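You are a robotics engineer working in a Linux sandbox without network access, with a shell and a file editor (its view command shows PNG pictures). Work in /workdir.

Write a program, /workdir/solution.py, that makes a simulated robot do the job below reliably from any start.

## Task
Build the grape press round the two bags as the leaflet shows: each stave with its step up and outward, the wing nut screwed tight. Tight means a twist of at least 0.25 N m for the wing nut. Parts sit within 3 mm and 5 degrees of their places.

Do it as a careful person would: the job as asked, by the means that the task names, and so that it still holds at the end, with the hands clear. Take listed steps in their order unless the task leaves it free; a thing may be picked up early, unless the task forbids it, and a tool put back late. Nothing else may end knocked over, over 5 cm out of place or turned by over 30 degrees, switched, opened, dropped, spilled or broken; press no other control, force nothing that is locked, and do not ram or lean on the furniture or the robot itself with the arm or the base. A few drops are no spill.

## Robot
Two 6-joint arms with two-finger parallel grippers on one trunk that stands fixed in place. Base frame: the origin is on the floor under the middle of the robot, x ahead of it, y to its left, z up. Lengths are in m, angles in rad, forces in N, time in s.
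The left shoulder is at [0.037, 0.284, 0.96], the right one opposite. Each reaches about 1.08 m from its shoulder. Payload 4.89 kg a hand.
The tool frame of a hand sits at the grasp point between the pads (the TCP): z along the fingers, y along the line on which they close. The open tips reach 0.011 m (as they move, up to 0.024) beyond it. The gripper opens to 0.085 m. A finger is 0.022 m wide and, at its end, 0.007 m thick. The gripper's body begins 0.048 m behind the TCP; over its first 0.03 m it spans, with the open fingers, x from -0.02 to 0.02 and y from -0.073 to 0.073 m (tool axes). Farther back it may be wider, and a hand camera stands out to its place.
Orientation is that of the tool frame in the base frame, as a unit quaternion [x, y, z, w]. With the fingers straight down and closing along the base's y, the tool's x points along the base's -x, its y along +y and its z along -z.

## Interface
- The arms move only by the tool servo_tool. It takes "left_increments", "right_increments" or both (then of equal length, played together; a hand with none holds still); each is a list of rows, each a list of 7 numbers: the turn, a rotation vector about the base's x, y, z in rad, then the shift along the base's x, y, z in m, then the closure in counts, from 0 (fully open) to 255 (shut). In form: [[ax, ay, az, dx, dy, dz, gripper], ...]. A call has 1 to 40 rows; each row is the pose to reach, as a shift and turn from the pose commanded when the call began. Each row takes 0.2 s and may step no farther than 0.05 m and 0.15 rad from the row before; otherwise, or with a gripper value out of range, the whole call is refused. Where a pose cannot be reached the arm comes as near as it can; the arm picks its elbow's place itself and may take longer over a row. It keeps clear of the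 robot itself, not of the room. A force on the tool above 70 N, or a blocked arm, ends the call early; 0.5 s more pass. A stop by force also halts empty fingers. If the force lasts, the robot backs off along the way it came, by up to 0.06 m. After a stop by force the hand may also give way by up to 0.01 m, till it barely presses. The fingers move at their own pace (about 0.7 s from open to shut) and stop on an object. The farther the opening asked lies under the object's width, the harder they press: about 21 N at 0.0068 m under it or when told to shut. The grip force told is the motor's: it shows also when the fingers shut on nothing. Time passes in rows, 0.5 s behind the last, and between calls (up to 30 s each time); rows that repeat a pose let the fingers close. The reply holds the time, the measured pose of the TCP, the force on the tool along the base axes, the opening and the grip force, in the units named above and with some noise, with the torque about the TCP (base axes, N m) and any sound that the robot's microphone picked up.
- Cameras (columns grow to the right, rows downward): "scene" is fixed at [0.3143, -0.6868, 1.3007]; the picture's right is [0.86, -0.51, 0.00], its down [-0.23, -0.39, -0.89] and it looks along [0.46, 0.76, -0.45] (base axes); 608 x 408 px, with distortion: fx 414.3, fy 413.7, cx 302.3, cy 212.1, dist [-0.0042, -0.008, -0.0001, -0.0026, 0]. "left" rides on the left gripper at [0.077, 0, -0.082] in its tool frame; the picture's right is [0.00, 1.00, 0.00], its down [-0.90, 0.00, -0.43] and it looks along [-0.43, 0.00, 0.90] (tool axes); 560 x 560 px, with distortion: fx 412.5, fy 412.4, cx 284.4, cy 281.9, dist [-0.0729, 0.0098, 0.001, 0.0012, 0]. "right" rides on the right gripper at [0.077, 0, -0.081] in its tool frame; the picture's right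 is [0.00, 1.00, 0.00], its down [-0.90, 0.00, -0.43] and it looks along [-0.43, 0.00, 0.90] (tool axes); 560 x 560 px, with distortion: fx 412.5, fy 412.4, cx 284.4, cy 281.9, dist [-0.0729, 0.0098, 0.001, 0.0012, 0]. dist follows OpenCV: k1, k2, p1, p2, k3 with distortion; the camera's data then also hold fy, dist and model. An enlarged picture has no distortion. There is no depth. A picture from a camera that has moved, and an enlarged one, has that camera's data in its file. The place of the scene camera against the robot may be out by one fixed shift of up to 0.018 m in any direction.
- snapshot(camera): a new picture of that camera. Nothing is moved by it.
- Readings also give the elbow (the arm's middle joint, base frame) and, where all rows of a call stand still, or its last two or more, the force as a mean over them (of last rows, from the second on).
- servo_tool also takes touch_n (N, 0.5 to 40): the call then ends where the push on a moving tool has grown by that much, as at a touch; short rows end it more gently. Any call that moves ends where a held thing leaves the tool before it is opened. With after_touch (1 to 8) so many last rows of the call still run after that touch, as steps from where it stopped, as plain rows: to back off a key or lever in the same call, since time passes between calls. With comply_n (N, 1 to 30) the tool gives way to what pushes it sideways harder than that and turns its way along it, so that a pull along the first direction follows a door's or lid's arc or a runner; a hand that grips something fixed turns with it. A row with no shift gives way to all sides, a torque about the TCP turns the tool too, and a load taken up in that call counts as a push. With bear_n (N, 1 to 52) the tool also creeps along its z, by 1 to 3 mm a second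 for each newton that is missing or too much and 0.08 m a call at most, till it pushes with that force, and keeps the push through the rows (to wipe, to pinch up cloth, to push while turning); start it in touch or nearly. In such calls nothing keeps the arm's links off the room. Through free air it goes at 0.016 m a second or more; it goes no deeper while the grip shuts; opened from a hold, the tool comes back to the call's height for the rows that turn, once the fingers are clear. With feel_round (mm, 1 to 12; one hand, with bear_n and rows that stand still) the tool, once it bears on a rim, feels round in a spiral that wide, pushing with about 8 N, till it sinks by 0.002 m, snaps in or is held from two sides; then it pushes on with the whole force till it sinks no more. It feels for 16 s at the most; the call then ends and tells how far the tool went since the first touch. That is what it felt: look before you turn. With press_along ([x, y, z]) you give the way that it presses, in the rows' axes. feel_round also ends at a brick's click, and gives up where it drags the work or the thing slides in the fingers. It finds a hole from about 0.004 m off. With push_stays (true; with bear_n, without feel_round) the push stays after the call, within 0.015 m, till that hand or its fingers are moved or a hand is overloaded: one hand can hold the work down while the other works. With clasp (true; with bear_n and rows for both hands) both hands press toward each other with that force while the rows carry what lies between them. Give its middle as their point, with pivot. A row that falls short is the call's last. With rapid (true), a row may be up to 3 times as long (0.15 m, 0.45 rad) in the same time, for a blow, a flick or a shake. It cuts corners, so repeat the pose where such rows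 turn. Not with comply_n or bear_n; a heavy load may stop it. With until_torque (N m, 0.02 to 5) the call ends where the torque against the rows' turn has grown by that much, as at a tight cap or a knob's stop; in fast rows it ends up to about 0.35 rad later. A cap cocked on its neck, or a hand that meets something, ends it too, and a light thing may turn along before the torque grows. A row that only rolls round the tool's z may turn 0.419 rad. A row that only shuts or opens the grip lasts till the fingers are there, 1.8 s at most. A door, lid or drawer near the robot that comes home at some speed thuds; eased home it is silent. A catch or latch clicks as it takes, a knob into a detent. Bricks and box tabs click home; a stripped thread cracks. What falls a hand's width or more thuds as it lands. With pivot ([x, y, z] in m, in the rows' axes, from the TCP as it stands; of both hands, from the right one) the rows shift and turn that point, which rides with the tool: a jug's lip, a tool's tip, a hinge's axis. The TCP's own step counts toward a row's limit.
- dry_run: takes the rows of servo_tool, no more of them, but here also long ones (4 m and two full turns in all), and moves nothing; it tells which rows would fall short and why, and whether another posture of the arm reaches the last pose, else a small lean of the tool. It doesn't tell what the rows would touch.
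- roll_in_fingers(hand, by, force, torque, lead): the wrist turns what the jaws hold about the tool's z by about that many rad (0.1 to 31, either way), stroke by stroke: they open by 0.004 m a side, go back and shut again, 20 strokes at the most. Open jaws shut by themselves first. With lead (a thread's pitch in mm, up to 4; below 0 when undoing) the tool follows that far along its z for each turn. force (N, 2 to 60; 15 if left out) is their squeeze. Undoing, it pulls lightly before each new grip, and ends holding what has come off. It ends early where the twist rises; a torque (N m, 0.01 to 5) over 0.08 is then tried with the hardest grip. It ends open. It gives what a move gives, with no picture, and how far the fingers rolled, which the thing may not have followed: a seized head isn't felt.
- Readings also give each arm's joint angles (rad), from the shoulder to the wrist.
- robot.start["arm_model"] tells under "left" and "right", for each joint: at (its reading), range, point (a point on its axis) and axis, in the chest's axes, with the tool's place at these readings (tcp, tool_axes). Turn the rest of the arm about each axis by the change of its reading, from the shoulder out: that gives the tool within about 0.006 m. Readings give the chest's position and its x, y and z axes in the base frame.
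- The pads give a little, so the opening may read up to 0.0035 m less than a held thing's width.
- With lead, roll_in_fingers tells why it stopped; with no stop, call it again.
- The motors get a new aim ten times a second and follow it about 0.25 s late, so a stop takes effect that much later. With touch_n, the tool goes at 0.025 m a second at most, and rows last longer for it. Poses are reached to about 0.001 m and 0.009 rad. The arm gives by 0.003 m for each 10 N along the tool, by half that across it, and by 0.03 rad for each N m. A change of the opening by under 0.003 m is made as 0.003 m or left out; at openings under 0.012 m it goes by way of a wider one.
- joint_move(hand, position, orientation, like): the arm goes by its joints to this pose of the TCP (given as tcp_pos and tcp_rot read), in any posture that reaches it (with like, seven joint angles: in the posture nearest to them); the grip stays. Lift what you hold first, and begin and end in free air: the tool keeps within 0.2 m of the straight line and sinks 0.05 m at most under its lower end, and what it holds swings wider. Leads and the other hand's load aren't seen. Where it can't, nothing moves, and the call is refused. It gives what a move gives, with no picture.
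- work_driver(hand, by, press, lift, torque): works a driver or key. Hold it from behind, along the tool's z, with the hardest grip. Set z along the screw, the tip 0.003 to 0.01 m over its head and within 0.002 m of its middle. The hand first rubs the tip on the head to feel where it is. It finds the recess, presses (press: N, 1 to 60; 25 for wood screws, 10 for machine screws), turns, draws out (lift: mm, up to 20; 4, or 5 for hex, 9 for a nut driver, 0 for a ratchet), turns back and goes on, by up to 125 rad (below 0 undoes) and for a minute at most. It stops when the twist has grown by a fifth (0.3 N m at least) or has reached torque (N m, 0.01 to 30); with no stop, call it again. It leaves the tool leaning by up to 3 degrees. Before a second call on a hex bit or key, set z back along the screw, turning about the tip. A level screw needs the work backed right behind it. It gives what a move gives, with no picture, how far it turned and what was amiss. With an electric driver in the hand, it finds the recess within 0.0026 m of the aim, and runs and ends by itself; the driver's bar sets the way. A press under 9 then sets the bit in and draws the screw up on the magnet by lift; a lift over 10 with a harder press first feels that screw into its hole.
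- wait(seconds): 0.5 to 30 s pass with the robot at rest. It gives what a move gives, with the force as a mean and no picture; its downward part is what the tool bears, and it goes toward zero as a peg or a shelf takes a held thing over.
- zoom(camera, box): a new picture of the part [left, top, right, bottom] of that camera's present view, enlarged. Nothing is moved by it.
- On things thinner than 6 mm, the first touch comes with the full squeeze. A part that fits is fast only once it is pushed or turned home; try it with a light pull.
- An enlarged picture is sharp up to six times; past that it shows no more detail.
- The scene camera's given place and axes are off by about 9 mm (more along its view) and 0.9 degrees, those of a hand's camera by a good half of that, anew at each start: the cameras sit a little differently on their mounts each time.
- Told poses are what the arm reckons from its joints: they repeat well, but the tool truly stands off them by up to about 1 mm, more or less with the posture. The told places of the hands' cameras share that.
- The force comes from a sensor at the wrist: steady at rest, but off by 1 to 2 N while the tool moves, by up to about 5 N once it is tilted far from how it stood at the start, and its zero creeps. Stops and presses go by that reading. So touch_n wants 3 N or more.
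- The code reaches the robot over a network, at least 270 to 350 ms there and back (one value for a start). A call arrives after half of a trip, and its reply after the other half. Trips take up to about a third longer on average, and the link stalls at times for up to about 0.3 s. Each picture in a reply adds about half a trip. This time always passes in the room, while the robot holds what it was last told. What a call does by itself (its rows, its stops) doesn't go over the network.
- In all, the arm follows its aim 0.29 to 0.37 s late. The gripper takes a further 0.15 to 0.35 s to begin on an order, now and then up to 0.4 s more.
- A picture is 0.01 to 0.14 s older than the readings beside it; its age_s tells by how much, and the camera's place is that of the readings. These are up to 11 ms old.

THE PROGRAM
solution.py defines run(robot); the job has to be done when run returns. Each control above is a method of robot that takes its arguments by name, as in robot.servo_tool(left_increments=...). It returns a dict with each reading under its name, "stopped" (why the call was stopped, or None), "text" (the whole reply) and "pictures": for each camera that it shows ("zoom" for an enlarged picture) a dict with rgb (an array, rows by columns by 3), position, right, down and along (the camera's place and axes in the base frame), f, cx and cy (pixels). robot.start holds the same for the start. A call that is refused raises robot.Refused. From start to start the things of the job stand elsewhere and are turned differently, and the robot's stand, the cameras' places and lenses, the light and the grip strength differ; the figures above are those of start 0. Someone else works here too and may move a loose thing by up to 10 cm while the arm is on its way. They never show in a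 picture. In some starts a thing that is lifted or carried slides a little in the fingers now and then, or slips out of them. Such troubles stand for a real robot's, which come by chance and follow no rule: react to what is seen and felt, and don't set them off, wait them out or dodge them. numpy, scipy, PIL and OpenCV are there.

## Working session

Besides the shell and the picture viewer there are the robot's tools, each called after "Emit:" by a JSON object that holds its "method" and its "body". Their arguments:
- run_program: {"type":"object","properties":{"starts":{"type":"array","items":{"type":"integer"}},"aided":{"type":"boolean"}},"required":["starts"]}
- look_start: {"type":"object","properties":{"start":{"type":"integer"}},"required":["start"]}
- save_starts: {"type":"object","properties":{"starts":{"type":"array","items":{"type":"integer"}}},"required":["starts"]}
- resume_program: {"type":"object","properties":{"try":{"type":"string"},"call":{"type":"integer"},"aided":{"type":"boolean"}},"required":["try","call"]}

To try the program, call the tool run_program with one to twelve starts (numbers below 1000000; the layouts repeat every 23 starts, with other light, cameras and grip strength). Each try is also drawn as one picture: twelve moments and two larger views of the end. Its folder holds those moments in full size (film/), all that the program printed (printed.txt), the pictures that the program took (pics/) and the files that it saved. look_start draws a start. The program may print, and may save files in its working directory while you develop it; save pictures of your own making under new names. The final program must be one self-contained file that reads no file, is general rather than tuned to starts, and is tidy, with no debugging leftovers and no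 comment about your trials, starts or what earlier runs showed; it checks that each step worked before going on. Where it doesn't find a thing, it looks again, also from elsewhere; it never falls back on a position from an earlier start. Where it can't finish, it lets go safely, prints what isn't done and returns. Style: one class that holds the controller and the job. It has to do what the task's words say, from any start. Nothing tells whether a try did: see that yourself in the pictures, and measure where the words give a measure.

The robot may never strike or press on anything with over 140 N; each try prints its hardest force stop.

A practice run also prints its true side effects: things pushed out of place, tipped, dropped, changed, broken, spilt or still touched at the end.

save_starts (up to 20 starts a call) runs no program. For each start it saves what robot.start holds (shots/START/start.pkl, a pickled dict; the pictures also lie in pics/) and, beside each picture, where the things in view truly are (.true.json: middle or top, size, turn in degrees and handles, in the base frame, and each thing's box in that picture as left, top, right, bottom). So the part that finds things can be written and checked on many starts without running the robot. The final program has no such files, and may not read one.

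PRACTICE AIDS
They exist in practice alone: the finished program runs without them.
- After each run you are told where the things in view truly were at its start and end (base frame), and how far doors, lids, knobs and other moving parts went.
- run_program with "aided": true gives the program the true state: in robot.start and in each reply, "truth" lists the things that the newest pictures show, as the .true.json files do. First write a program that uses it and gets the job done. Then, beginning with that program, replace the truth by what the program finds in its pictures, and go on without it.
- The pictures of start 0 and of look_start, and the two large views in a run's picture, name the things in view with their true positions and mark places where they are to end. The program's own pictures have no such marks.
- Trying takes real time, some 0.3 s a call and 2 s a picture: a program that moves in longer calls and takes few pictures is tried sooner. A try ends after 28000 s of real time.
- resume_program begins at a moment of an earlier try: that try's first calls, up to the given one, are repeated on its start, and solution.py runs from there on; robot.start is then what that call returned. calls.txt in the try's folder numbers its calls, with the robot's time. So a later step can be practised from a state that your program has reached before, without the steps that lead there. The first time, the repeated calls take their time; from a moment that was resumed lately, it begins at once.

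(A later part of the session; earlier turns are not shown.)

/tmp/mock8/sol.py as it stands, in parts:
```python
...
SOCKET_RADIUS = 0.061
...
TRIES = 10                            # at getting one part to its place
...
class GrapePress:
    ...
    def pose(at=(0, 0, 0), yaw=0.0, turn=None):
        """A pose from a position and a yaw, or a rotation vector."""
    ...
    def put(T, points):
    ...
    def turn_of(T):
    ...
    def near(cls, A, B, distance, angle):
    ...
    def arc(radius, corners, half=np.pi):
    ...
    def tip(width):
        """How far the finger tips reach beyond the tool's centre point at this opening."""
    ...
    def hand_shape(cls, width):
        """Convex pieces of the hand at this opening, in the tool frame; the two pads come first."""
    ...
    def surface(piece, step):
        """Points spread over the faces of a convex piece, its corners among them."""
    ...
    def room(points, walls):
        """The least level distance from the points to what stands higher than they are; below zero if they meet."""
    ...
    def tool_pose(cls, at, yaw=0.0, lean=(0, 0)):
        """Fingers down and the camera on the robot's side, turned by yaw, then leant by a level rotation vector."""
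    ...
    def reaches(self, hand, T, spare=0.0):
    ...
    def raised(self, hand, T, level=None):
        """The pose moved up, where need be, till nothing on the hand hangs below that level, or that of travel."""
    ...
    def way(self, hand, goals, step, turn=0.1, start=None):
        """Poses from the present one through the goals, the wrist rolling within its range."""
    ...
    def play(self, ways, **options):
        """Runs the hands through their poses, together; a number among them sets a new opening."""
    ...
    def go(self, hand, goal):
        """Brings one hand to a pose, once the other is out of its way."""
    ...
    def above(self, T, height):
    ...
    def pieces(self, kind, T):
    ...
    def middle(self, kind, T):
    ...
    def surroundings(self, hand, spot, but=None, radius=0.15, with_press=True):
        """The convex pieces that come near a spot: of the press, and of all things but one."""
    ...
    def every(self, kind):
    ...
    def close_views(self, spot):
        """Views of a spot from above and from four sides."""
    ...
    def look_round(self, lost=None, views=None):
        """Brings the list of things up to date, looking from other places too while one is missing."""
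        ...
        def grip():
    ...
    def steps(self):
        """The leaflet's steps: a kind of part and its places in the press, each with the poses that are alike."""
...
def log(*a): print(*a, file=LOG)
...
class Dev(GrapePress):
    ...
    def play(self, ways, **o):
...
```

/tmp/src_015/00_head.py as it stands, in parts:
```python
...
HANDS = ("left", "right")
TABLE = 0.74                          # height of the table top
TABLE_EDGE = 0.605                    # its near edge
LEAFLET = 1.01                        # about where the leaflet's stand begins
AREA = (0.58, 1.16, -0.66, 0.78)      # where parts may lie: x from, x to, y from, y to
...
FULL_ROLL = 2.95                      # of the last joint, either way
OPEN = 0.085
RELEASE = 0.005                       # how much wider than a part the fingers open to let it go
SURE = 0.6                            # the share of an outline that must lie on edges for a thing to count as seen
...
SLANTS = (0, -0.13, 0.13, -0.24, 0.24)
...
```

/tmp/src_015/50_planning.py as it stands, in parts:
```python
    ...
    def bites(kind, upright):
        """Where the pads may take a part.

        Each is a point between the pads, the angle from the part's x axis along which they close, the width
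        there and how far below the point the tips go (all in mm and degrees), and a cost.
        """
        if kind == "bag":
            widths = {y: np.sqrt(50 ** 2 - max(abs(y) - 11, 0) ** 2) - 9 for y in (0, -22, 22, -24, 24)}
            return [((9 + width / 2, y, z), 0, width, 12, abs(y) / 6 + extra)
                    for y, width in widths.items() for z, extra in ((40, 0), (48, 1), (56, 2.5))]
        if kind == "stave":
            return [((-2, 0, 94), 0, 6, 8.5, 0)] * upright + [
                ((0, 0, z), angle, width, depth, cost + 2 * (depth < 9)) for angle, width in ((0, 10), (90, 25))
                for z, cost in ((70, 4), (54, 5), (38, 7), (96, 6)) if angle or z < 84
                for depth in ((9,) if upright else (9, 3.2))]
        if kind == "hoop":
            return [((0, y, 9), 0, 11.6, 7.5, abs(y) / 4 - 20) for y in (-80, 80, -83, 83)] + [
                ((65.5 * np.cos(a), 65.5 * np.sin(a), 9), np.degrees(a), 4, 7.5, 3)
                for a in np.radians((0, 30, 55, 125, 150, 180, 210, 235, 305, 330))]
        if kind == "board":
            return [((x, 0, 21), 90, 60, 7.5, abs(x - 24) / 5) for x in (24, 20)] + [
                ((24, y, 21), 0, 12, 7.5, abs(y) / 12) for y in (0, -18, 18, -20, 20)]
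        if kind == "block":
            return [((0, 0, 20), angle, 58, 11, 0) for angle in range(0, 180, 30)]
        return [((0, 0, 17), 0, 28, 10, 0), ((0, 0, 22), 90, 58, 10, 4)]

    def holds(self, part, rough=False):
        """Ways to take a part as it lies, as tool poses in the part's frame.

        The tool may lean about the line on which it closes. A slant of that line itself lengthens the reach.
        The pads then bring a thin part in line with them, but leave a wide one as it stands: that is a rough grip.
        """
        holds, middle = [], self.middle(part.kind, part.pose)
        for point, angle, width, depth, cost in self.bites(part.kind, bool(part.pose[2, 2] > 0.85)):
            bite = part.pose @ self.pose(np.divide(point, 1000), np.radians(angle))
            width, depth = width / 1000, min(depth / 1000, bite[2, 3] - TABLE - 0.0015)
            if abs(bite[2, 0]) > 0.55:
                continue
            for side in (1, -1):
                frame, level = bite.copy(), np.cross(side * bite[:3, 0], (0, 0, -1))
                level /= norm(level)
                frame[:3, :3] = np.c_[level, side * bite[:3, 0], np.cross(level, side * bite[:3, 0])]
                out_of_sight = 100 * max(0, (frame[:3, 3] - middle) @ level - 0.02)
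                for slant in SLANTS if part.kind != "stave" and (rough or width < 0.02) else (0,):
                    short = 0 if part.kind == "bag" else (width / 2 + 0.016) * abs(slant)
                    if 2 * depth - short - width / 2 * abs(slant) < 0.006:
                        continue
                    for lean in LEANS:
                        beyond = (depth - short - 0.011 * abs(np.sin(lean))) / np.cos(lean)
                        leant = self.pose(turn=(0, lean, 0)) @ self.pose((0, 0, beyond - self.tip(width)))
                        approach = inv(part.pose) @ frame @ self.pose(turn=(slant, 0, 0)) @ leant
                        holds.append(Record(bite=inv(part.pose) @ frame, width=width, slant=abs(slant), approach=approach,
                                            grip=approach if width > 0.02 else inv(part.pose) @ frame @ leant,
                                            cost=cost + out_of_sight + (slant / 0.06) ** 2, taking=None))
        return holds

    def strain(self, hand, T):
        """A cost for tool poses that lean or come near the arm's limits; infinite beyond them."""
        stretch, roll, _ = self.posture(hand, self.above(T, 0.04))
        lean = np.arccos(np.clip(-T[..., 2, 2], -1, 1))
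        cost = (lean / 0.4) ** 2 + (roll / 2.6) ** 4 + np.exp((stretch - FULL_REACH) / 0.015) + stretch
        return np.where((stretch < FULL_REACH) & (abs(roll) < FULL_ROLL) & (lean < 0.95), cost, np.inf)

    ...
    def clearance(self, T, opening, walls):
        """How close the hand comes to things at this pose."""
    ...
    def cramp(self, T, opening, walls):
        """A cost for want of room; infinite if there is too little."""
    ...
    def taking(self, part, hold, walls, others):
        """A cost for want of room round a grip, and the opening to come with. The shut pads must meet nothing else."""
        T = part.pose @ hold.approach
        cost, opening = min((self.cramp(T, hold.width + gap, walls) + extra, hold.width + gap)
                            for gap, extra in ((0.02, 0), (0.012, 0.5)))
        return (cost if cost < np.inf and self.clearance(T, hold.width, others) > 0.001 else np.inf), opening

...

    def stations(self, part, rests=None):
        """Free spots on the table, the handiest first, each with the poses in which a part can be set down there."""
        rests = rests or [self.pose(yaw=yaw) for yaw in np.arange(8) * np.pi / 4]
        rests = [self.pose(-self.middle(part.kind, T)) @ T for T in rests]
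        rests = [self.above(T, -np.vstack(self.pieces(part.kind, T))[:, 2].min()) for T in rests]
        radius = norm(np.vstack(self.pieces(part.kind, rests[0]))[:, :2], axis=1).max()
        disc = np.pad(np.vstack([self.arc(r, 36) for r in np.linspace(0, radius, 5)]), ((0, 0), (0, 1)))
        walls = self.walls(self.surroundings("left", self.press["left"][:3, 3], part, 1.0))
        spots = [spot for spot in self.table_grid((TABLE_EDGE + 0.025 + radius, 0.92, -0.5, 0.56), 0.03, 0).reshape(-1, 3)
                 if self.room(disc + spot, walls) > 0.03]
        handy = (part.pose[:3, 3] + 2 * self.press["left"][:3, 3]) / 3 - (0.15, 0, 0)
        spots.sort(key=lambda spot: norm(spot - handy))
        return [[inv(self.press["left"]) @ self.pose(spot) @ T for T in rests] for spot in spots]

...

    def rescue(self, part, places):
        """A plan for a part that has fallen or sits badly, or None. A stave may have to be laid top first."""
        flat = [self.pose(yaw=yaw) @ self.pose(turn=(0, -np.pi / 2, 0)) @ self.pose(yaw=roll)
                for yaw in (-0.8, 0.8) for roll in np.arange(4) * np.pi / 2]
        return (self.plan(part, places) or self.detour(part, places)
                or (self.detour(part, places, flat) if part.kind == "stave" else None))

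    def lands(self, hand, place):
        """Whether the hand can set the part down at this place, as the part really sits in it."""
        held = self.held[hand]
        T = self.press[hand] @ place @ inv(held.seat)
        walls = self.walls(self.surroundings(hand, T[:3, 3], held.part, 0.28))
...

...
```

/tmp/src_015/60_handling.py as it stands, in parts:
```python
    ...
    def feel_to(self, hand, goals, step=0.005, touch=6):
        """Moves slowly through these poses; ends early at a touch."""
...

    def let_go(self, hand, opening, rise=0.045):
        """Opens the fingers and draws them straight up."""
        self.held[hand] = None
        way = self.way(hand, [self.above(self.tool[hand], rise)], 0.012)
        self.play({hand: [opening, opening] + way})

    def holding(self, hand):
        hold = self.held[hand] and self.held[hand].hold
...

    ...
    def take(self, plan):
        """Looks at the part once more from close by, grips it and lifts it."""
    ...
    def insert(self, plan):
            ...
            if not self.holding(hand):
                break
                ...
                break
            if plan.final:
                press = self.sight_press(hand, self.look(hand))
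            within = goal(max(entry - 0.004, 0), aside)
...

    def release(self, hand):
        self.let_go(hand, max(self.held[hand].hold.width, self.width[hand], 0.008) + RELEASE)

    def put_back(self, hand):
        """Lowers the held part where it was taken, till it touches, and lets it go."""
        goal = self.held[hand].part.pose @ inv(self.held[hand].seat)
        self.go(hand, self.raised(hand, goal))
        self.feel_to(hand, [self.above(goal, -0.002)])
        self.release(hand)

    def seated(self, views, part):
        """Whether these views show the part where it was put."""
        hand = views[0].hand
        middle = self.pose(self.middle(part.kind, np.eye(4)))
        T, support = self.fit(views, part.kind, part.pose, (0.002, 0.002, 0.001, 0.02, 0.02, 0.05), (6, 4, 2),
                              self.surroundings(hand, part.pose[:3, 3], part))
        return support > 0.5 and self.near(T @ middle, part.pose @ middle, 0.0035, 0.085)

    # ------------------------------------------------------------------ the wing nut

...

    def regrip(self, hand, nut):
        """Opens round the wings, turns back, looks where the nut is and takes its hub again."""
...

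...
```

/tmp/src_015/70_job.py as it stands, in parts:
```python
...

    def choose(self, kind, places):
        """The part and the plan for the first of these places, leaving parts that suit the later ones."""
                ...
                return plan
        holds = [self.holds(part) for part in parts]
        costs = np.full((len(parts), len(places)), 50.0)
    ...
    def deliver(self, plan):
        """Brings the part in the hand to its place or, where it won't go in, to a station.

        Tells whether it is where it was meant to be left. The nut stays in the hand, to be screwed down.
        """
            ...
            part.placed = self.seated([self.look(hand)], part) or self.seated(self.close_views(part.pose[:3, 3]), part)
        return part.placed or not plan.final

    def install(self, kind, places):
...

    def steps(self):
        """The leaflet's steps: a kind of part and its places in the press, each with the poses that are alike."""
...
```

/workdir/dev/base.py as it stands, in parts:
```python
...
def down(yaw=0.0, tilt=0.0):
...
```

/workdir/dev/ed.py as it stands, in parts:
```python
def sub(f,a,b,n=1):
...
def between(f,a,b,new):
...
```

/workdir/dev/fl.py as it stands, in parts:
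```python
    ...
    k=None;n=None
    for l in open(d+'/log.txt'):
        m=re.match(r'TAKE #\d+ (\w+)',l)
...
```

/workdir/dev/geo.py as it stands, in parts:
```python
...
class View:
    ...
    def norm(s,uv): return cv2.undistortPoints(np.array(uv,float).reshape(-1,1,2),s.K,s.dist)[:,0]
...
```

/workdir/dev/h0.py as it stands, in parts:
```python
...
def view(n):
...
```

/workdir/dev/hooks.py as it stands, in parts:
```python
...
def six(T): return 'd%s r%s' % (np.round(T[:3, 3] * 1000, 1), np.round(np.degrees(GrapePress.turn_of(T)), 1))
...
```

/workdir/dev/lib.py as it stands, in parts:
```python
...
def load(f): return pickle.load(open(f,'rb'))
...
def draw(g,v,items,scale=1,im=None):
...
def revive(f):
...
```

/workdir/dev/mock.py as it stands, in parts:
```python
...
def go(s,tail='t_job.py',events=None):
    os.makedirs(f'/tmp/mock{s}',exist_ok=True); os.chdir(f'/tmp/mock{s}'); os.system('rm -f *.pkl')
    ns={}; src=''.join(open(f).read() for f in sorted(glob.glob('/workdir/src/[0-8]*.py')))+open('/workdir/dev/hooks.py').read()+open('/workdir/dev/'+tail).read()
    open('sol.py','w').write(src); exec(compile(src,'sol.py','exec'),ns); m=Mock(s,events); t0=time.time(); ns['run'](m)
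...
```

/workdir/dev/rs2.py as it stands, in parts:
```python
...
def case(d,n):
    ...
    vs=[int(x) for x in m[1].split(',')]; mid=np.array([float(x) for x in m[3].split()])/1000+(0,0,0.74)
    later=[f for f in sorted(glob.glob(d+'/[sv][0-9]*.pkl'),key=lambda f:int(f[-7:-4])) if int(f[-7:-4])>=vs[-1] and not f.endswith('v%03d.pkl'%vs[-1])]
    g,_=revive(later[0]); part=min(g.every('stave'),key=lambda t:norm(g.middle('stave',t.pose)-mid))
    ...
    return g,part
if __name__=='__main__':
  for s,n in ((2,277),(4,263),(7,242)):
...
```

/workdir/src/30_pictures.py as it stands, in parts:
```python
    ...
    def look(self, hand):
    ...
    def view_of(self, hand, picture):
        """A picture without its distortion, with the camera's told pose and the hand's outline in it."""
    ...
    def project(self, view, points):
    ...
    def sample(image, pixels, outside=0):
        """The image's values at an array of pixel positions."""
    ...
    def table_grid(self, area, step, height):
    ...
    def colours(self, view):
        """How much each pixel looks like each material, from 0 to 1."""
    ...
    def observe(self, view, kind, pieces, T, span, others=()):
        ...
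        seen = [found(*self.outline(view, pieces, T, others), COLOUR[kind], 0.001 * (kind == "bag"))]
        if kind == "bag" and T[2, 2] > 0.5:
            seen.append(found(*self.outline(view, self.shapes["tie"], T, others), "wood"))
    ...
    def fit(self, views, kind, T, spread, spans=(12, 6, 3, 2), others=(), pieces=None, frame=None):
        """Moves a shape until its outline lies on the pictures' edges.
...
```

```bash
cd /workdir && cp -r src /tmp/src_016pre && cd dev && cat ed.py && cat > /tmp/e1.py <<'EOF'
from ed import *
f='50_planning.py'
between(f,'        Each is a point between the pads','    def holds(', '''        Each is a point between the pads, the line along which they close, the width there and how far below
        the point the tips go (all in mm), and a cost.
        """
        along_x, along_y, along_z = np.eye(3)
        radial = [np.array((np.cos(angle), np.sin(angle), 0)) for angle in np.radians(np.arange(360))]
        if kind == "bag" and upright:
            widths = {y: np.sqrt(50 ** 2 - max(abs(y) - 11, 0) ** 2) - 9 for y in (0, -22, 22, -24, 24)}
            return [((9 + width / 2, y, z), along_x, width, 12, abs(y) / 6 + extra)
                    for y, width in widths.items() for z, extra in ((40, 0), (48, 1), (56, 2.5))]
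        if kind == "bag":
            return [((x, 0, 34), along_z, 68, 9.5, 0) for x in (18.5, 40.5)] + [((29.5, 0, 34), along_x, 41, 12, 0)]
        if kind == "stave":
            return [((-2, 0, 94), along_x, 6, 8.5, 0)] * upright + [
                ((0, 0, z), line, width, depth, cost + 2 * (depth < 9)) for line, width in ((along_x, 10), (along_y, 25))
                for z, cost in ((70, 4), (54, 5), (38, 7), (96, 6)) if width > 10 or z < 84
                for depth in ((9,) if upright else (9, 3.2))]
        if kind == "hoop":
            return [((0, y, 9), along_x, 11.6, 7.5, abs(y) / 4 - 20) for y in (-80, 80, -83, 83)] + [
                (65.5 * radial[angle] + (0, 0, 9), radial[angle], 4, 7.5, 3)
                for angle in (0, 30, 55, 125, 150, 180, 210, 235, 305, 330)]
        if kind == "board":
            return [((x, 0, 21), along_y, 60, 7.5, abs(x - 24) / 5) for x in (24, 20)] + [
                ((24, y, 21), along_x, 12, 7.5, abs(y) / 12) for y in (0, -18, 18, -20, 20)] + [
                ((31, 0, 6), along_x, 44.6, 7.5, 3), ((45, 0, 5.8), along_z, 11.6, 6, 3)] * (not upright)
        if kind == "block":
            return [((0, 0, 20), line, 58, 11, 0) for line in radial[:180:30]]
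        return [((0, 0, 17), along_x, 28, 10, 0), ((0, 0, 22), along_y, 58, 10, 4)]

''')
sub(f,'''        for point, angle, width, depth, cost in self.bites(part.kind, bool(part.pose[2, 2] > 0.85)):
            bite = part.pose @ self.pose(np.divide(point, 1000), np.radians(angle))
            width, depth = width / 1000, min(depth / 1000, bite[2, 3] - TABLE - 0.0015)
            if abs(bite[2, 0]) > 0.55:
                continue
            for side in (1, -1):
                frame, level = bite.copy(), np.cross(side * bite[:3, 0], (0, 0, -1))
                level /= norm(level)
                frame[:3, :3] = np.c_[level, side * bite[:3, 0], np.cross(level, side * bite[:3, 0])]
''','''        upright = bool(part.pose[2, 2] > 0.85)
        for point, line, width, depth, cost in self.bites(part.kind, upright):
            point, line = self.put(part.pose, np.divide(point, 1000)), part.pose[:3, :3] @ line
            width, depth = width / 1000, min(depth / 1000, point[2] - TABLE - 0.0015)
            if abs(line[2]) > 0.55:
                continue
            for closing in (line, -line):
                frame, level = self.pose(point), np.cross(closing, (0, 0, -1)) / norm(line[:2])
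                frame[:3, :3] = np.c_[level, closing, np.cross(level, closing)]
''')
sub(f,'''                for slant in SLANTS if part.kind != "stave" and (rough or width < 0.02) else (0,):
''','''                slants = SLANTS + (-0.35, 0.35) * (not upright)
                for slant in slants if part.kind != "stave" and (rough or width < 0.02) else (0,):
''')
sub(f,'''    def rescue(self''','''    def on_edge(self, part, grip, width):
        """The least tilt at which a hand with this grip can set a part down, and some poses with that tilt."""
        corners = np.vstack(self.shapes[part.kind])
        fingers = self.put(grip, np.vstack(self.hand_shape(width + RELEASE)))
        for tilt in np.arange(0, np.pi, 0.04):
            T = self.pose(turn=(0, tilt, 0)) @ self.pose(yaw=-np.arctan2(grip[1, 2], grip[0, 2]))
            if -T[2] @ grip[:, 2] > np.cos(STEEPEST - 0.02) and min(fingers @ T[2, :3]) > min(corners @ T[2, :3]) + 0.002:
                break
        return tilt, [self.pose(yaw=yaw) @ T for yaw in (0, -0.5, 0.5)]

    def tumble(self, part):
        """A plan that stands a part on its edge, as nearly upright as may be, to sink back on its foot; or None."""
        choices = []
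        for hold in self.holds(part, rough=True):
            tilt, rests = self.on_edge(part, hold.grip, hold.width + 0.02 * hold.slant)
            strain = min(self.strain(hand, part.pose @ hold.approach) for hand in HANDS)
            if tilt < 1.4 and strain < np.inf:
                choices.append((strain + 60 * tilt, hold, rests))
        walls = self.walls(self.surroundings("left", part.pose[:3, 3], part, 0.28))
        for _, hold, rests in sorted(choices, key=lambda choice: choice[0]):
            if self.cramp(part.pose @ hold.approach, hold.width + 0.012, walls) < np.inf:
                for station in self.stations(part, rests)[:40]:
                    plan = self.plan(part, station, [hold])
                    if plan:
                        plan.final = False
                        return plan

    def rescue(self''')
sub(f,'''if part.kind == "stave" else None))''','''if part.kind == "stave" else self.tumble(part)))''')
sub(f,'(lean < 0.95)','(lean < STEEPEST)')
sub('00_head.py','OPEN = 0.085\n','STEEPEST = 1.0                        # lean of the tool, with the wrist still clear of the table\nOPEN = 0.085\n')
EOF
python3 /tmp/e1.py 2>&1 || PYTHONPATH=. python3 /tmp/e1.py; cat show.py
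```

```text
def sub(f,a,b,n=1):
    f='/workdir/'+(f if '/' in f else 'src/'+f); s=open(f).read(); assert s.count(a)>=1,(f,a); open(f,'w').write(s.replace(a,b) if n==0 else s.replace(a,b,n))
def between(f,a,b,new):
    f='/workdir/'+(f if '/' in f else 'src/'+f); s=open(f).read(); i=s.index(a); j=s.index(b,i) if b else len(s); open(f,'w').write(s[:i]+new+s[j:])
Traceback (most recent call last):
  File "/tmp/e1.py", line 1, in <module>
    from ed import *
ModuleNotFoundError: No module named 'ed'
# show.py RUN_START n [n...] : the program's views side by side, with what it believes outlined
from lib import *
d='/workdir/runs/'+sys.argv[1].replace('_','_start'); ims=[]
for n in sys.argv[2:]:
    plain=n.endswith('p'); n=int(n.rstrip('p')); g,v=revive(d+'/v%03d.pkl'%n); held=g.held[v.hand]
    items=[(t.kind,t.pose) for t in g.things if not (held and t is held.part) and norm(t.pose[:2,3]-v.tool[:2,3])<0.3]
    if held: items.append((held.part.kind,v.tool@held.seat))
    im=draw(g,v,[] if plain else items); cv2.putText(im,str(n),(5,20),0,0.7,(255,255,255),2); ims.append(im)
while len(ims)%2 and len(ims)>3: ims.append(ims[0]*0)
k=len(ims) if len(ims)<=3 else len(ims)//2
cv2.imwrite('/workdir/dev/v.png',np.vstack([np.hstack(ims[i:i+k]) for i in range(0,len(ims),k)]))
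```

```bash
cd /workdir/dev && cat > tb.py <<'EOF'
from lib import *
import re,time
def case(run,kind,n):
    d='/workdir/runs/'+run.replace('_','_start')
    l=[l for l in open(d+'/log.txt') if l.startswith('NOTE stray %s [%d,'%(kind,n))][0]
    m=re.match(r'NOTE stray \w+ \[(.*?)\] ([\d.]+) \[(.*?)\] \[(.*?)\]',l)
    vs=[int(x) for x in m[1].split(',')]; mid=np.array([float(x) for x in m[3].split()])/1000+(0,0,0.74)
    num=lambda f:int(re.search(r'[sv](\d+)\.pkl',f)[1])
    later=[f for f in sorted(glob.glob(d+'/[sv][0-9]*.pkl'),key=num) if num(f)>=vs[-1] and not f.endswith('v%03d.pkl'%vs[-1])]
    g,_=revive(later[0]); part=min(g.every(kind),key=lambda t:norm(g.middle(kind,t.pose)-mid))
    return g,part
def tell(g,p):
    if not p: return 'none'
    G=p.part.pose@p.hold.approach; P=g.press[p.hand]@p.place; R=P@p.hold.grip
    deg=lambda c:np.degrees(np.arccos(np.clip(c,-1,1)))
    return '%s cost %.1f bite %s lean %.0f slant %.0f open %.0f -> at %s tilt %.0f up %s lean %.0f closing %.0f final %s'%(p.hand,p.cost,np.round(p.hold.bite[:3,3]*1000),deg(-G[2,2]),90-deg(G[2,1]),p.opening*1000,np.round(R[:3,3]*1000-(0,0,740)),deg(P[2,2]),np.round(P[2,:3]*100),deg(-R[2,2]),90-deg(R[2,1]),p.final)
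CASES=[('015_24','bag',41),('015_25','bag',63),('015_31','bag',52),('015_32','bag',53),('015_33','bag',41),('015_35','bag',41),('015_37','bag',41),('015_40','bag',41),('015_38','bag',40),('015_29','nut',569),('015_33','nut',844),('015_35','board',1030)]
if __name__=='__main__':
  for run,kind,n in CASES:
    if len(sys.argv)>1 and kind not in sys.argv[1:]: continue
    g,part=case(run,kind,n); t=time.time()
    places=[p for k,ps in g.steps() if k==kind for p in ps][0]
    p=g.rescue(part,places)
    print(run,kind,np.round(g.middle(kind,part.pose)*1000-(0,0,740)),np.round(part.pose[2,:3]*100),'z to %.0f'%np.degrees(np.arctan2(part.pose[1,2],part.pose[0,2])),'%.0fs'%(time.time()-t),'\n   ',tell(g,p))
EOF
OMP_NUM_THREADS=1 python3 tb.py
```

```text
015_24 bag [963. -97.  19.] [100.  -0.   0.] z to 166 1s 
    right cost 42.9 bite [40.  0. 34.] lean 30 slant -20 open 88 -> at [ 784. -522.   51.] tilt 16 up [ 25. -11.  96.] lean 56 closing 55 final False
015_25 bag [689. -64.  21.] [-100.   -6.    0.] z to -46 1s 
    right cost 40.7 bite [18.  0. 34.] lean 22 slant 20 open 88 -> at [ 711. -377.   47.] tilt 21 up [-34.  -9.  94.] lean 50 closing -50 final False
015_31 bag [ 782. -113.   21.] [-100.    6.    0.] z to -170 1s 
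    none
015_32 bag [ 842. -393.   21.] [-100.    6.    0.] z to 96 1s 
    right cost 40.7 bite [19. -0. 34.] lean 22 slant -20 open 88 -> at [ 682. -382.   47.] tilt 21 up [-34.   9.  94.] lean 50 closing 50 final False
015_33 bag [ 915. -218.   21.] [-100.   -6.    0.] z to 21 1s 
    right cost 19.9 bite [18. -0. 34.] lean 46 slant -7 open 80 -> at [ 856. -339.   58.] tilt 41 up [-42. -50.  75.] lean 54 closing -54 final False
015_35 bag [ 806. -200.   21.] [-100.    6.    0.] z to 37 1s 
    right cost 41.6 bite [18.  0. 34.] lean 22 slant -20 open 88 -> at [ 826. -139.   47.] tilt 21 up [-34.   9.  94.] lean 50 closing 50 final False
015_37 bag [ 912. -292.   21.] [-100.   -6.    0.] z to -144 1s 
    right cost 40.8 bite [18.  0. 34.] lean 22 slant 20 open 88 -> at [ 683. -317.   47.] tilt 21 up [-34.  -9.  94.] lean 50 closing -50 final False
015_40 bag [786. -70.  30.] [-89. -45.   0.] z to 4 1s 
    right cost 42.7 bite [19.  0. 34.] lean 20 slant 20 open 88 -> at [ 888. -383.   48.] tilt 21 up [-30. -18.  94.] lean 49 closing -49 final False
015_38 bag [935. 199.  24.] [-98.  19.   0.] z to 138 1s 
    left cost 41.0 bite [19.  0. 34.] lean 21 slant -20 open 88 -> at [ 676. -258.   47.] tilt 21 up [-33.  11.  94.] lean 49 closing 49 final False
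015_29 nut [687.  61.  20.] [ 95.  13. -27.] z to 98 1s 
    left cost 20.1 bite [ 0. -0. 22.] lean 46 slant -0 open 78 -> at [643.  90.  38.] tilt 5 up [  8.   1. 100.] lean 55 closing 2 final False
015_33 nut [749. 262.  20.] [-91.  32. -27.] z to -123 1s 
    none
015_35 board [ 741. -181.   20.] [ 52.  21. -83.] z to -167 2s 
    none
```

```bash
cd /workdir/dev && rm -f v.png && cat > mo.py <<'EOF'
# mo.py RUN_START:n ... : views from different runs side by side
from lib import *
ims=[]
for a in sys.argv[1:]:
    r,n=a.split(':'); g,v=revive('/workdir/runs/%s/v%03d.pkl'%(r.replace('_','_start'),int(n)))
    im=draw(g,v,[]); cv2.putText(im,a,(5,20),0,0.7,(255,255,255),2); ims.append(im)
while len(ims)%2 and len(ims)>3: ims.append(ims[0]*0)
k=len(ims) if len(ims)<=3 else len(ims)//2
cv2.imwrite('/workdir/dev/v.png',np.vstack([np.hstack(ims[i:i+k]) for i in range(0,len(ims),k)]))
EOF
grep -h "NOTE stray" ../runs/015_start31/log.txt | head -2;  grep -h "NOTE stray nut" ../runs/015_start33/log.txt | head -1; grep -h "NOTE stray board \[1030" ../runs/015_start35/log.txt | head -1; for a in 23:135 37:332 27:146 40:162; do grep -h "NOTE stray stave \[${a#*:}," ../runs/015_start${a%:*}/log.txt; done
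```

```text
NOTE stray bag [52, 54, 56, 58, 60] 0.96 [ 782. -113.   21.] [-100.    6.    0.]
NOTE stray stave [163, 165, 167, 169, 171] 0.90 [878.   3.   5.] [100.   0.   0.]
NOTE stray nut [844, 846, 848, 850, 852] 0.91 [749. 262.  20.] [-91.  32. -27.]
NOTE stray board [1030, 1032, 1034, 1036, 1038] 0.85 [ 741. -181.   20.] [ 52.  21. -83.]
NOTE stray stave [135, 137, 139, 141, 143] 0.88 [789. 294.   5.] [100.  -0.   0.]
NOTE stray stave [332, 334, 336, 338, 340] 0.92 [ 838. -139.    6.] [-99.  16.   0.]
NOTE stray stave [146, 148, 150, 152, 154] 0.94 [789. 376.  72.] [-39.  23.  89.]
NOTE stray stave [162, 164, 166, 168, 170] 0.99 [708. -69.  25.] [ 79. -54. -28.]
```

```bash
cd /workdir/dev && python3 mo.py 015_31:56 015_33:848 015_35:1034 015_23:139 015_37:336 015_27:150 && python3 -c "
import cv2; im=cv2.imread('v.png'); cv2.imwrite('v.png',cv2.resize(im,None,fx=0.85,fy=0.85,interpolation=cv2.INTER_AREA))"
```

```text
(no output)
```

View /workdir/dev/v.png

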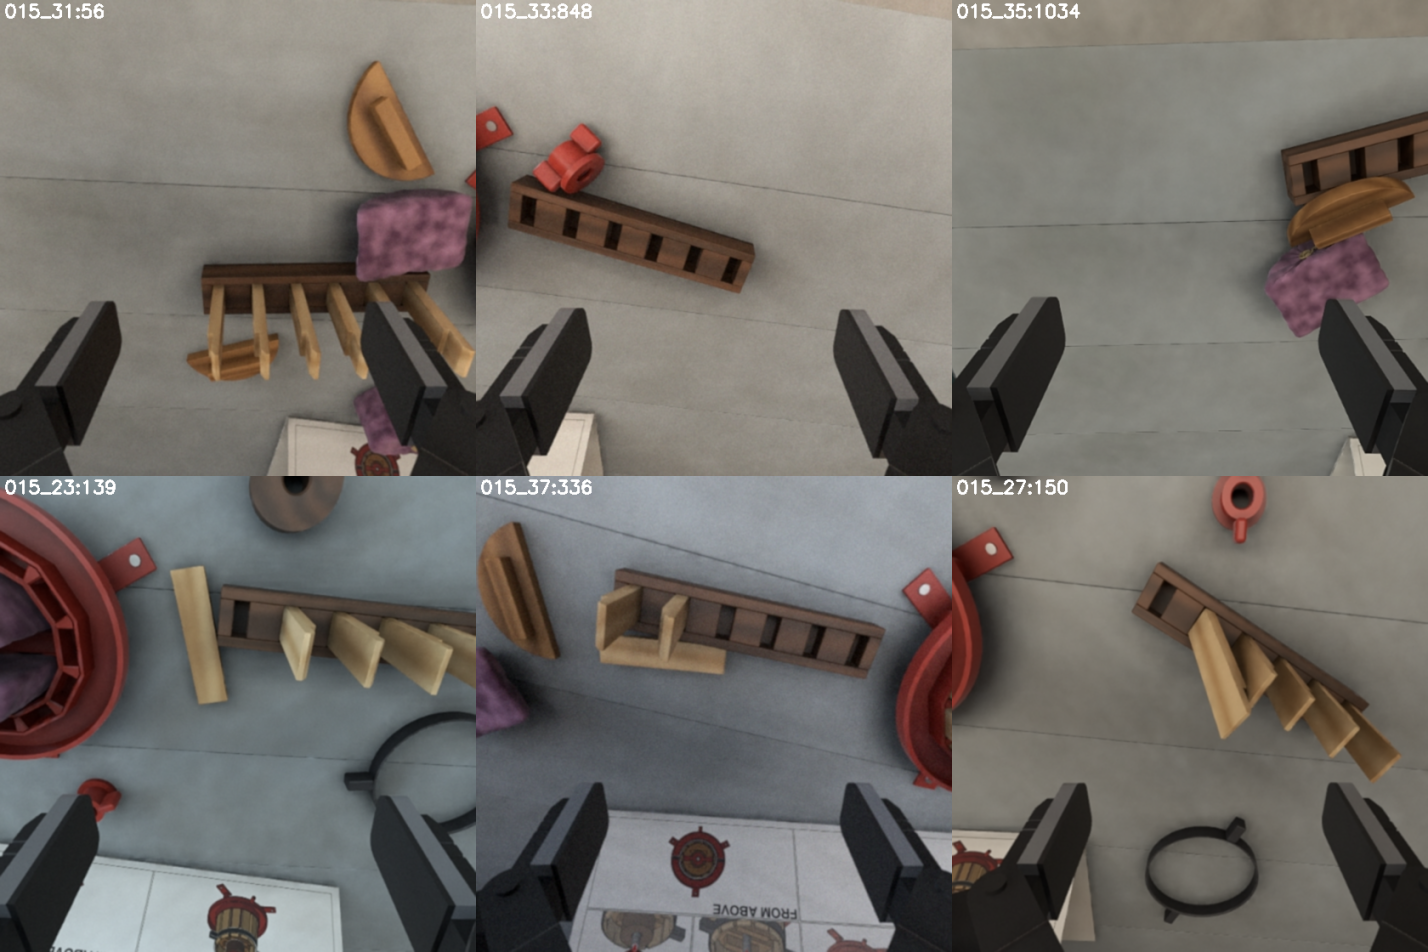

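```bash
cd /workdir/dev && cat > /tmp/e2.py <<'EOF'
from ed import *
f='50_planning.py'
sub(f,'''        cost, opening = min((self.cramp(T, hold.width + gap, walls) + extra, hold.width + gap)
                            for gap, extra in ((0.02, 0), (0.012, 0.5)))
''','''        cost, opening = min((self.cramp(T, opening, walls) + extra, opening)
                            for opening, extra in ((min(hold.width + 0.02, OPEN), 0), (hold.width + 0.012, 0.5)))
''')
sub(f,'''        spots = [spot for spot in self.table_grid((TABLE_EDGE + 0.025 + radius, 0.92, -0.5, 0.56), 0.03, 0).reshape(-1, 3)
''','''        spots = [spot for spot in self.table_grid((TABLE_EDGE + 0.025 + radius, farthest, -0.5, 0.56), 0.03, 0).reshape(-1, 3)
''')
sub(f,'def stations(self, part, rests=None):','def stations(self, part, rests=None, farthest=0.92):')
sub(f,'self.stations(part, rests)[:40]:\n                    plan = self.plan(part, station, [hold])','self.stations(part, rests, TIPPING):\n                    plan = self.plan(part, station, [hold])')
sub(f,'if tilt < 1.4 and strain','if tilt < 1.5 and strain')
sub('00_head.py','LEAFLET = 1.01','TIPPING = 0.8                         # up to here, the wrist of a far-leaning hand is off the table\nLEAFLET = 1.01')
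between(f,'    def lands(',None,'''    def slack(self, hand):
        """The opening at which the fingers let go of what they hold."""
        return min(max(self.held[hand].hold.width, self.width[hand], 0.008) + RELEASE, OPEN)

    def lands(self, hand, place):
        """Whether the hand can set the part down at this place, as the part really sits in it."""
        held = self.held[hand]
        T = self.press[hand] @ place @ inv(held.seat)
        walls = self.walls(self.surroundings(hand, T[:3, 3], held.part, 0.28))
        return self.reaches(hand, self.above(T, 0.02)) and self.clearance(T, self.slack(hand), walls) > -0.001

    def retreat(self, plan):
        """A plan that brings the part in the hand to a station, upright or else on its edge; or None."""
        hand, part = plan.hand, plan.part
        _, tilted = self.on_edge(part, inv(self.held[hand].seat), self.slack(hand))
        for station in self.stations(part) + self.stations(part, tilted, TIPPING):
            for place in sorted(station, key=lambda T: norm(self.turn_of(inv(T) @ plan.place))):
                if self.lands(hand, place):
                    return Record(part=part, hand=hand, place=place, final=False)

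    def way_free(self, part):
        """A hand, a pose in which its shut fingers bear on a hemmed-in part, and a shift toward free space; or None."""
        middle = self.middle(part.kind, part.pose)
        walls = self.walls(self.surroundings("left", middle, part, 0.3))
        points = np.vstack([self.surface(piece, 0.005) for piece in self.pieces(part.kind, part.pose)])
        shadow = points * (1, 1, 0)
        shifts = [np.r_[xy, 0] for length in (0.03, 0.06) for xy in self.arc(length, 24)]
        shifts = [shift for shift in shifts if TABLE_EDGE + 0.06 < (middle + shift)[0] < max(middle[0], 0.92)
                  and min(self.room(shadow + share * shift, walls) for share in (0.25, 0.5)) > self.room(shadow, walls) - 0.002]
        shifts.sort(key=lambda shift: 0.005 * self.random.normal() - self.room(shadow + shift, walls))
        for shift in shifts[:12]:
            best = (np.inf,)
            for spot in self.random.choice(points, 150):
                top = points[norm((points - spot)[:, :2], axis=1) < 0.008, 2].max()
                T = self.tool_pose((*spot[:2], top), self.random.uniform(-2, 2), self.random.normal(0, 0.2, 2))
                T = T @ self.pose((0, 0, -self.tip(0)))
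                cost, hand = min((self.strain(hand, T) + 200 * norm((spot - middle)[:2]), hand) for hand in HANDS)
                if cost < best[0] and all(self.clearance(self.pose(share * shift) @ T, 0, walls) > 0.003 for share in (0, 0.5, 1)):
                    best = cost, hand, T, shift
            if best[0] < np.inf:
                return best[1:]
''')
sub(f,'self.hand_shape(width + RELEASE)))\n        for tilt','self.hand_shape(opening)))\n        for tilt')
sub(f,'def on_edge(self, part, grip, width):','def on_edge(self, part, grip, opening):')
sub(f,'hold.width + 0.02 * hold.slant)','hold.width + 0.02 * hold.slant + RELEASE)')
f='60_handling.py'
between(f,'    def let_go(','    def holding(','''    def let_go(self, hand, opening, rise=0.045):
        """Opens the fingers and draws them up; where one lies under the part, out to the side first."""
        T, self.held[hand] = self.tool[hand], None
        out = self.pose(T[:3, 2] * (-0.06, -0.06, -0.02) * (abs(T[2, 1]) > 0.5)) @ T
        self.play({hand: [opening, opening] + self.way(hand, [out], 0.005) + self.way(hand, [self.above(out, rise)], 0.012, start=out)})

''')
between(f,'    def release(','    def put_back(','''    def release(self, hand):
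        self.let_go(hand, self.slack(hand))

    def drag(self, hand, T, shift):
        """Bears lightly on a part with the shut fingers, and draws it along."""
        self.opening[hand] = 0.0
        if self.go(hand, self.raised(hand, T)):
            self.feel_to(hand, [self.above(T, -0.004)], touch=4)
            self.play({hand: self.way(hand, [self.pose(shift) @ self.tool[hand]], 0.003)}, bear_n=6)
            self.let_go(hand, 0.0)

''')
f='70_job.py'
sub(f,'''        return part.placed or not plan.final
''','''        return part.placed or not plan.final and (part.kind == "stave" or plan.place[2, 2] > 0.999)
''')
EOF
PYTHONPATH=. python3 /tmp/e2.py; cat >> tb.py <<'EOF'
    if not p:
        t=time.time(); w=g.way_free(part); print('    drag',w and (w[0],np.round(w[1][:3,3]*1000-(0,0,740)),np.round(w[1][:3,2],2),np.round(w[2]*1000)),'%.0fs'%(time.time()-t))
EOF
sed -i "s/('015_35','board',1030)\]/('015_35','board',1030),('015_23','stave',135),('015_37','stave',332),('015_27','stave',146),('015_40','stave',162)]/" tb.py; OMP_NUM_THREADS=1 python3 tb.py
```

```text
015_24 bag [963. -97.  19.] [100.  -0.   0.] z to 166 5s 
    right cost 44.5 bite [40.  0. 34.] lean 44 slant -20 open 85 -> at [ 749. -516.   57.] tilt 21 up [ 26. -23.  94.] lean 54 closing 52 final False
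015_25 bag [689. -64.  21.] [-100.   -6.    0.] z to -46 1s 
    right cost 40.7 bite [18.  0. 34.] lean 22 slant 20 open 85 -> at [ 711. -377.   47.] tilt 21 up [-34.  -9.  94.] lean 50 closing -50 final False
015_31 bag [ 782. -113.   21.] [-100.    6.    0.] z to -170 1s 
    none
    drag ('left', array([ 768., -110.,   62.]), array([ 0.16,  0.  , -0.99]), array([  0., -30.,   0.])) 0s
015_32 bag [ 842. -393.   21.] [-100.    6.    0.] z to 96 1s 
    right cost 40.7 bite [19. -0. 34.] lean 22 slant -20 open 85 -> at [ 682. -382.   47.] tilt 21 up [-34.   9.  94.] lean 50 closing 50 final False
015_33 bag [ 915. -218.   21.] [-100.   -6.    0.] z to 21 1s 
    right cost 19.7 bite [18. -0. 34.] lean 46 slant -7 open 80 -> at [ 675. -489.   58.] tilt 41 up [-42. -50.  75.] lean 54 closing -54 final False
015_35 bag [ 806. -200.   21.] [-100.    6.    0.] z to 37 1s 
    right cost 40.8 bite [18.  0. 34.] lean 22 slant -20 open 85 -> at [ 682. -443.   47.] tilt 21 up [-34.   9.  94.] lean 50 closing 50 final False
015_37 bag [ 912. -292.   21.] [-100.   -6.    0.] z to -144 1s 
    right cost 40.8 bite [18.  0. 34.] lean 22 slant 20 open 85 -> at [ 683. -317.   47.] tilt 21 up [-34.  -9.  94.] lean 50 closing -50 final False
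015_40 bag [786. -70.  30.] [-89. -45.   0.] z to 4 4s 
    left cost 25.1 bite [19.  0. 34.] lean 15 slant 14 open 85 -> at [683. 552.  48.] tilt 25 up [-40. -14.  90.] lean 51 closing -51 final False
015_38 bag [935. 199.  24.] [-98.  19.   0.] z to 138 1s 
    left cost 41.1 bite [19.  0. 34.] lean 21 slant -20 open 85 -> at [ 676. -258.   47.] tilt 21 up [-33.  11.  94.] lean 49 closing 49 final False
015_29 nut [687.  61.  20.] [ 95.  13. -27.] z to 98 1s 
    left cost 20.1 bite [ 0. -0. 22.] lean 46 slant -0 open 78 -> at [643.  90.  38.] tilt 5 up [  8.   1. 100.] lean 55 closing 2 final False
015_33 nut [749. 262.  20.] [-91.  32. -27.] z to -123 1s 
    none
    drag ('left', array([753., 272.,  63.]), array([-0.11, -0.19, -0.98]), array([-58.,  16.,   0.])) 0s
015_35 board [ 741. -181.   20.] [ 52.  21. -83.] z to -167 2s 
    none
    drag ('right', array([ 730., -187.,   58.]), array([ 0.14,  0.02, -0.99]), array([ 30., -52.,   0.])) 0s
015_23 stave [789. 294.   5.] [100.  -0.   0.] z to -168 2s 
    none
    drag ('left', array([788., 288.,  34.]), array([-0.03,  0.2 , -0.98]), array([60.,  0.,  0.])) 0s
015_37 stave [ 838. -139.    6.] [-99.  16.   0.] z to 99 1s 
    none
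    drag ('right', array([ 843., -139.,   33.]), array([-0.1 , -0.46, -0.88]), array([42., 42.,  0.])) 0s
015_27 stave [789. 376.  72.] [-39.  23.  89.] z to 33 1s 
    left cost 12.8 bite [ 0. -0. 96.] lean 19 slant 14 open 45 -> at [641. 280. 113.] tilt 0 up [  0.   0. 100.] lean 9 closing -0 final False
015_40 stave [708. -69.  25.] [ 79. -54. -28.] z to -159 1s 
    none
    drag ('right', array([703., -66.,  61.]), array([ 0.2 , -0.09, -0.98]), array([-42., -42.,   0.])) 0s
```

```bash
cd /workdir/dev && cat > /tmp/e3.py <<'EOF'
from ed import *
f='60_handling.py'
between(f,'    def drag(','    def put_back(','')
between(f,'    def seated(','    # ------------------------------------------------------------------ the wing nut','''    def dislodge(self, part):
        """Bears lightly on a hemmed-in part with the shut fingers, and draws it toward free space."""
        way = self.way_free(part)
        if way:
            hand, T, shift = way
            self.opening[hand] = 0.0
            if self.go(hand, self.raised(hand, T)):
                self.feel_to(hand, [self.above(T, -0.004)], touch=4)
                self.play({hand: self.way(hand, [self.pose(shift) @ self.tool[hand]], 0.003)}, bear_n=6)
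                self.let_go(hand, 0.0)

    def seated(self, views, part):
        """The pose in which these views show a part that was just put in, its support, and whether it is right."""
        others = self.surroundings(views[0].hand, part.pose[:3, 3], part)
        middle = self.pose(self.middle(part.kind, np.eye(4)))
        fits = [self.fit(views, part.kind, part.pose @ self.pose(yaw=yaw), (0.002, 0.002, 0.001, 0.02, 0.02, 0.05), (6, 4, 2), others)
                for yaw in (0, np.pi)[:1 + (part.kind == "stave")]]
        T, support = fits[-1] if fits[-1][1] > fits[0][1] + 0.12 else fits[0]
        return T, support, support > 0.5 and self.near(T @ middle, part.pose @ middle, 0.003, 0.08)

    def inspect(self, hand, part):
        """Looks whether a part sits in its place, from all round if in doubt. Tells whether it was seen."""
        part.placed = self.seated([self.look(hand)], part)[2]
        if not part.placed:
            T, support, part.placed = self.seated(self.close_views(part.pose[:3, 3]), part)
            if not part.placed:
                part.pose = T
                return support > 0.7
        return True

''')
f='70_job.py'
between(f,'    def choose(','        holds = [self.holds','''    def in_press(self, part):
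        return norm((self.middle(part.kind, part.pose) - self.press["left"][:3, 3])[:2]) < SOCKET_RADIUS + 0.015

    def astray(self, part):
        return part.pose[2, 2] < 0.995 or self.in_press(part)

    def loose(self, kind):
        return [part for part in self.every(kind) if not part.placed]

    def choose(self, kind, places):
        """The part and the plan for the first of these places, leaving parts that suit the later ones.

        What has fallen or sits badly comes first, as it may be in the way.
        """
        for part in filter(self.astray, self.loose(kind)):
            plan = self.rescue(part, places[0])
            if plan or self.in_press(part):
                return plan
        parts = [part for part in self.loose(kind) if not self.astray(part)]
''')
between(f,'        Tells whether it is where it was meant','        hand, part = plan.hand','''        Tells whether it's known where the part then is. The nut stays in the hand, to be screwed down.
        """
''')
between(f,'        if plan.final:\n            part.placed = self.seated','    def steps(','''        return self.inspect(hand, part) if plan.final else part.kind == "stave" or plan.place[2, 2] > 0.999

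    def install(self, kind, places):
        """Puts a part at the first of these places; where something is amiss, it looks round and begins anew."""
        for count in range(TRIES):
            plan = self.choose(kind, places)
            if not plan:
                stuck = [part for part in self.loose(kind) if self.astray(part) or count and kind != "stave"]
                part = max(stuck, key=self.astray, default=None)
                if part:
                    self.dislodge(part)
                self.look_round(part)
            elif not (self.take(plan) and self.deliver(plan)):
                self.look_round(plan.part)
            elif plan.part.placed:
                return True
        return False

''')
sub('30_pictures.py','if kind == "bag" and T[2, 2] > 0.5:','if kind == "bag" and T[:3, 2] @ (view.told[:3, 3] - self.put(T, self.shapes["tie"][0][0])) > 0.02:')
f='dev/hooks.py'
between(f,'    def seated(','    def regrip(','''    def seated(self, views, part):
        T, s, ok = GrapePress.seated(self, views, part); M = self.pose(self.middle(part.kind, np.eye(4)))
        log('  seated %.2f' % s, six(inv(part.pose @ M) @ T @ M), ok)
        if not ok: log('NOTE not seated v%d' % views[0].n)
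        return T, s, ok
    def way_free(self, part):
        w = GrapePress.way_free(self, part)
        log('NOTE drag #%d' % self.robot.n, part.kind, np.round(self.middle(part.kind, part.pose) * 1000 - (0, 0, 740)), w and np.round(w[2][:2] * 1000)); return w
''')
EOF
PYTHONPATH=. python3 /tmp/e3.py; cat > bf.py <<'EOF'
from tb import *
for run,kind,n in CASES[:9]:
    g,part=case(run,kind,n); d='/workdir/runs/'+run.replace('_','_start')
    views=[g.view_of(x['hand'],x['pic']) for x in [load(d+'/v%03d.pkl'%(n+2*k)) for k in range(5)]]
    M=g.pose((0,0,0.0335)); others=g.surroundings(views[0].hand,part.pose[:3,3],part,0.2); out=[]
    for T in (part.pose,part.pose@M@g.pose(turn=(np.pi,0,0))@inv(M)):
        T,s=g.fit(views,'bag',T,(0.005,)*3+(0.15,)*3,(10,6,3,2,2),others)
        w=[float(g.sample(g.colours(v)['wood'],g.project(v,g.put(T,[(0.024,0,0.067)])))[0]) for v in views if T[:3,2]@(v.told[:3,3]-g.put(T,(0.024,0,0.067)))>0.02]
        out.append('%.2f %s'%(s,np.round(w,1)))
    print(run,*out)
EOF
OMP_NUM_THREADS=1 python3 bf.py
```

```text
015_24 0.77 [0. 0. 0. 0.] 0.97 []
015_25 0.87 [0. 0.] 0.96 [1.]
015_31 0.79 [0. 0. 0.] 0.97 []
015_32 0.80 [0. 0. 0.] 0.95 []
015_33 0.83 [0. 0.] 0.82 []
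015_35 0.72 [0. 0. 0. 0.] 0.94 []
015_37 0.90 [1.] 0.81 [0. 0.]
015_40 0.83 [0. 0. 0.] 0.96 []
015_38 0.82 [0.] 0.83 [1.]
```

```bash
cd /workdir/dev && rm -f v.png && cat > bf2.py <<'EOF'
from tb import *
rows=[]
for run,kind,n in [CASES[k] for k in (0,1,2,3,4,6,8)]:
    g,part=case(run,kind,n); d='/workdir/runs/'+run.replace('_','_start')
    views=[g.view_of(x['hand'],x['pic']) for x in [load(d+'/v%03d.pkl'%(n+2*k)) for k in range(5)]]
    row=[]
    for v in views:
        c=g.project(v,g.middle('bag',part.pose)); im=np.clip(v.rgb,0,255).astype(np.uint8)[...,::-1].copy()
        u=g.project(v,g.put(part.pose,(0.024,0,0.067))); cv2.circle(im,tuple(np.round(u).astype(int)),14,(0,255,0),1)
        row.append(cv2.getRectSubPix(im,(190,190),tuple(map(float,c))))
    rows.append(np.hstack(row))
cv2.imwrite('v.png',np.vstack(rows))
EOF
OMP_NUM_THREADS=1 python3 bf2.py
```

```text
(no output)
```

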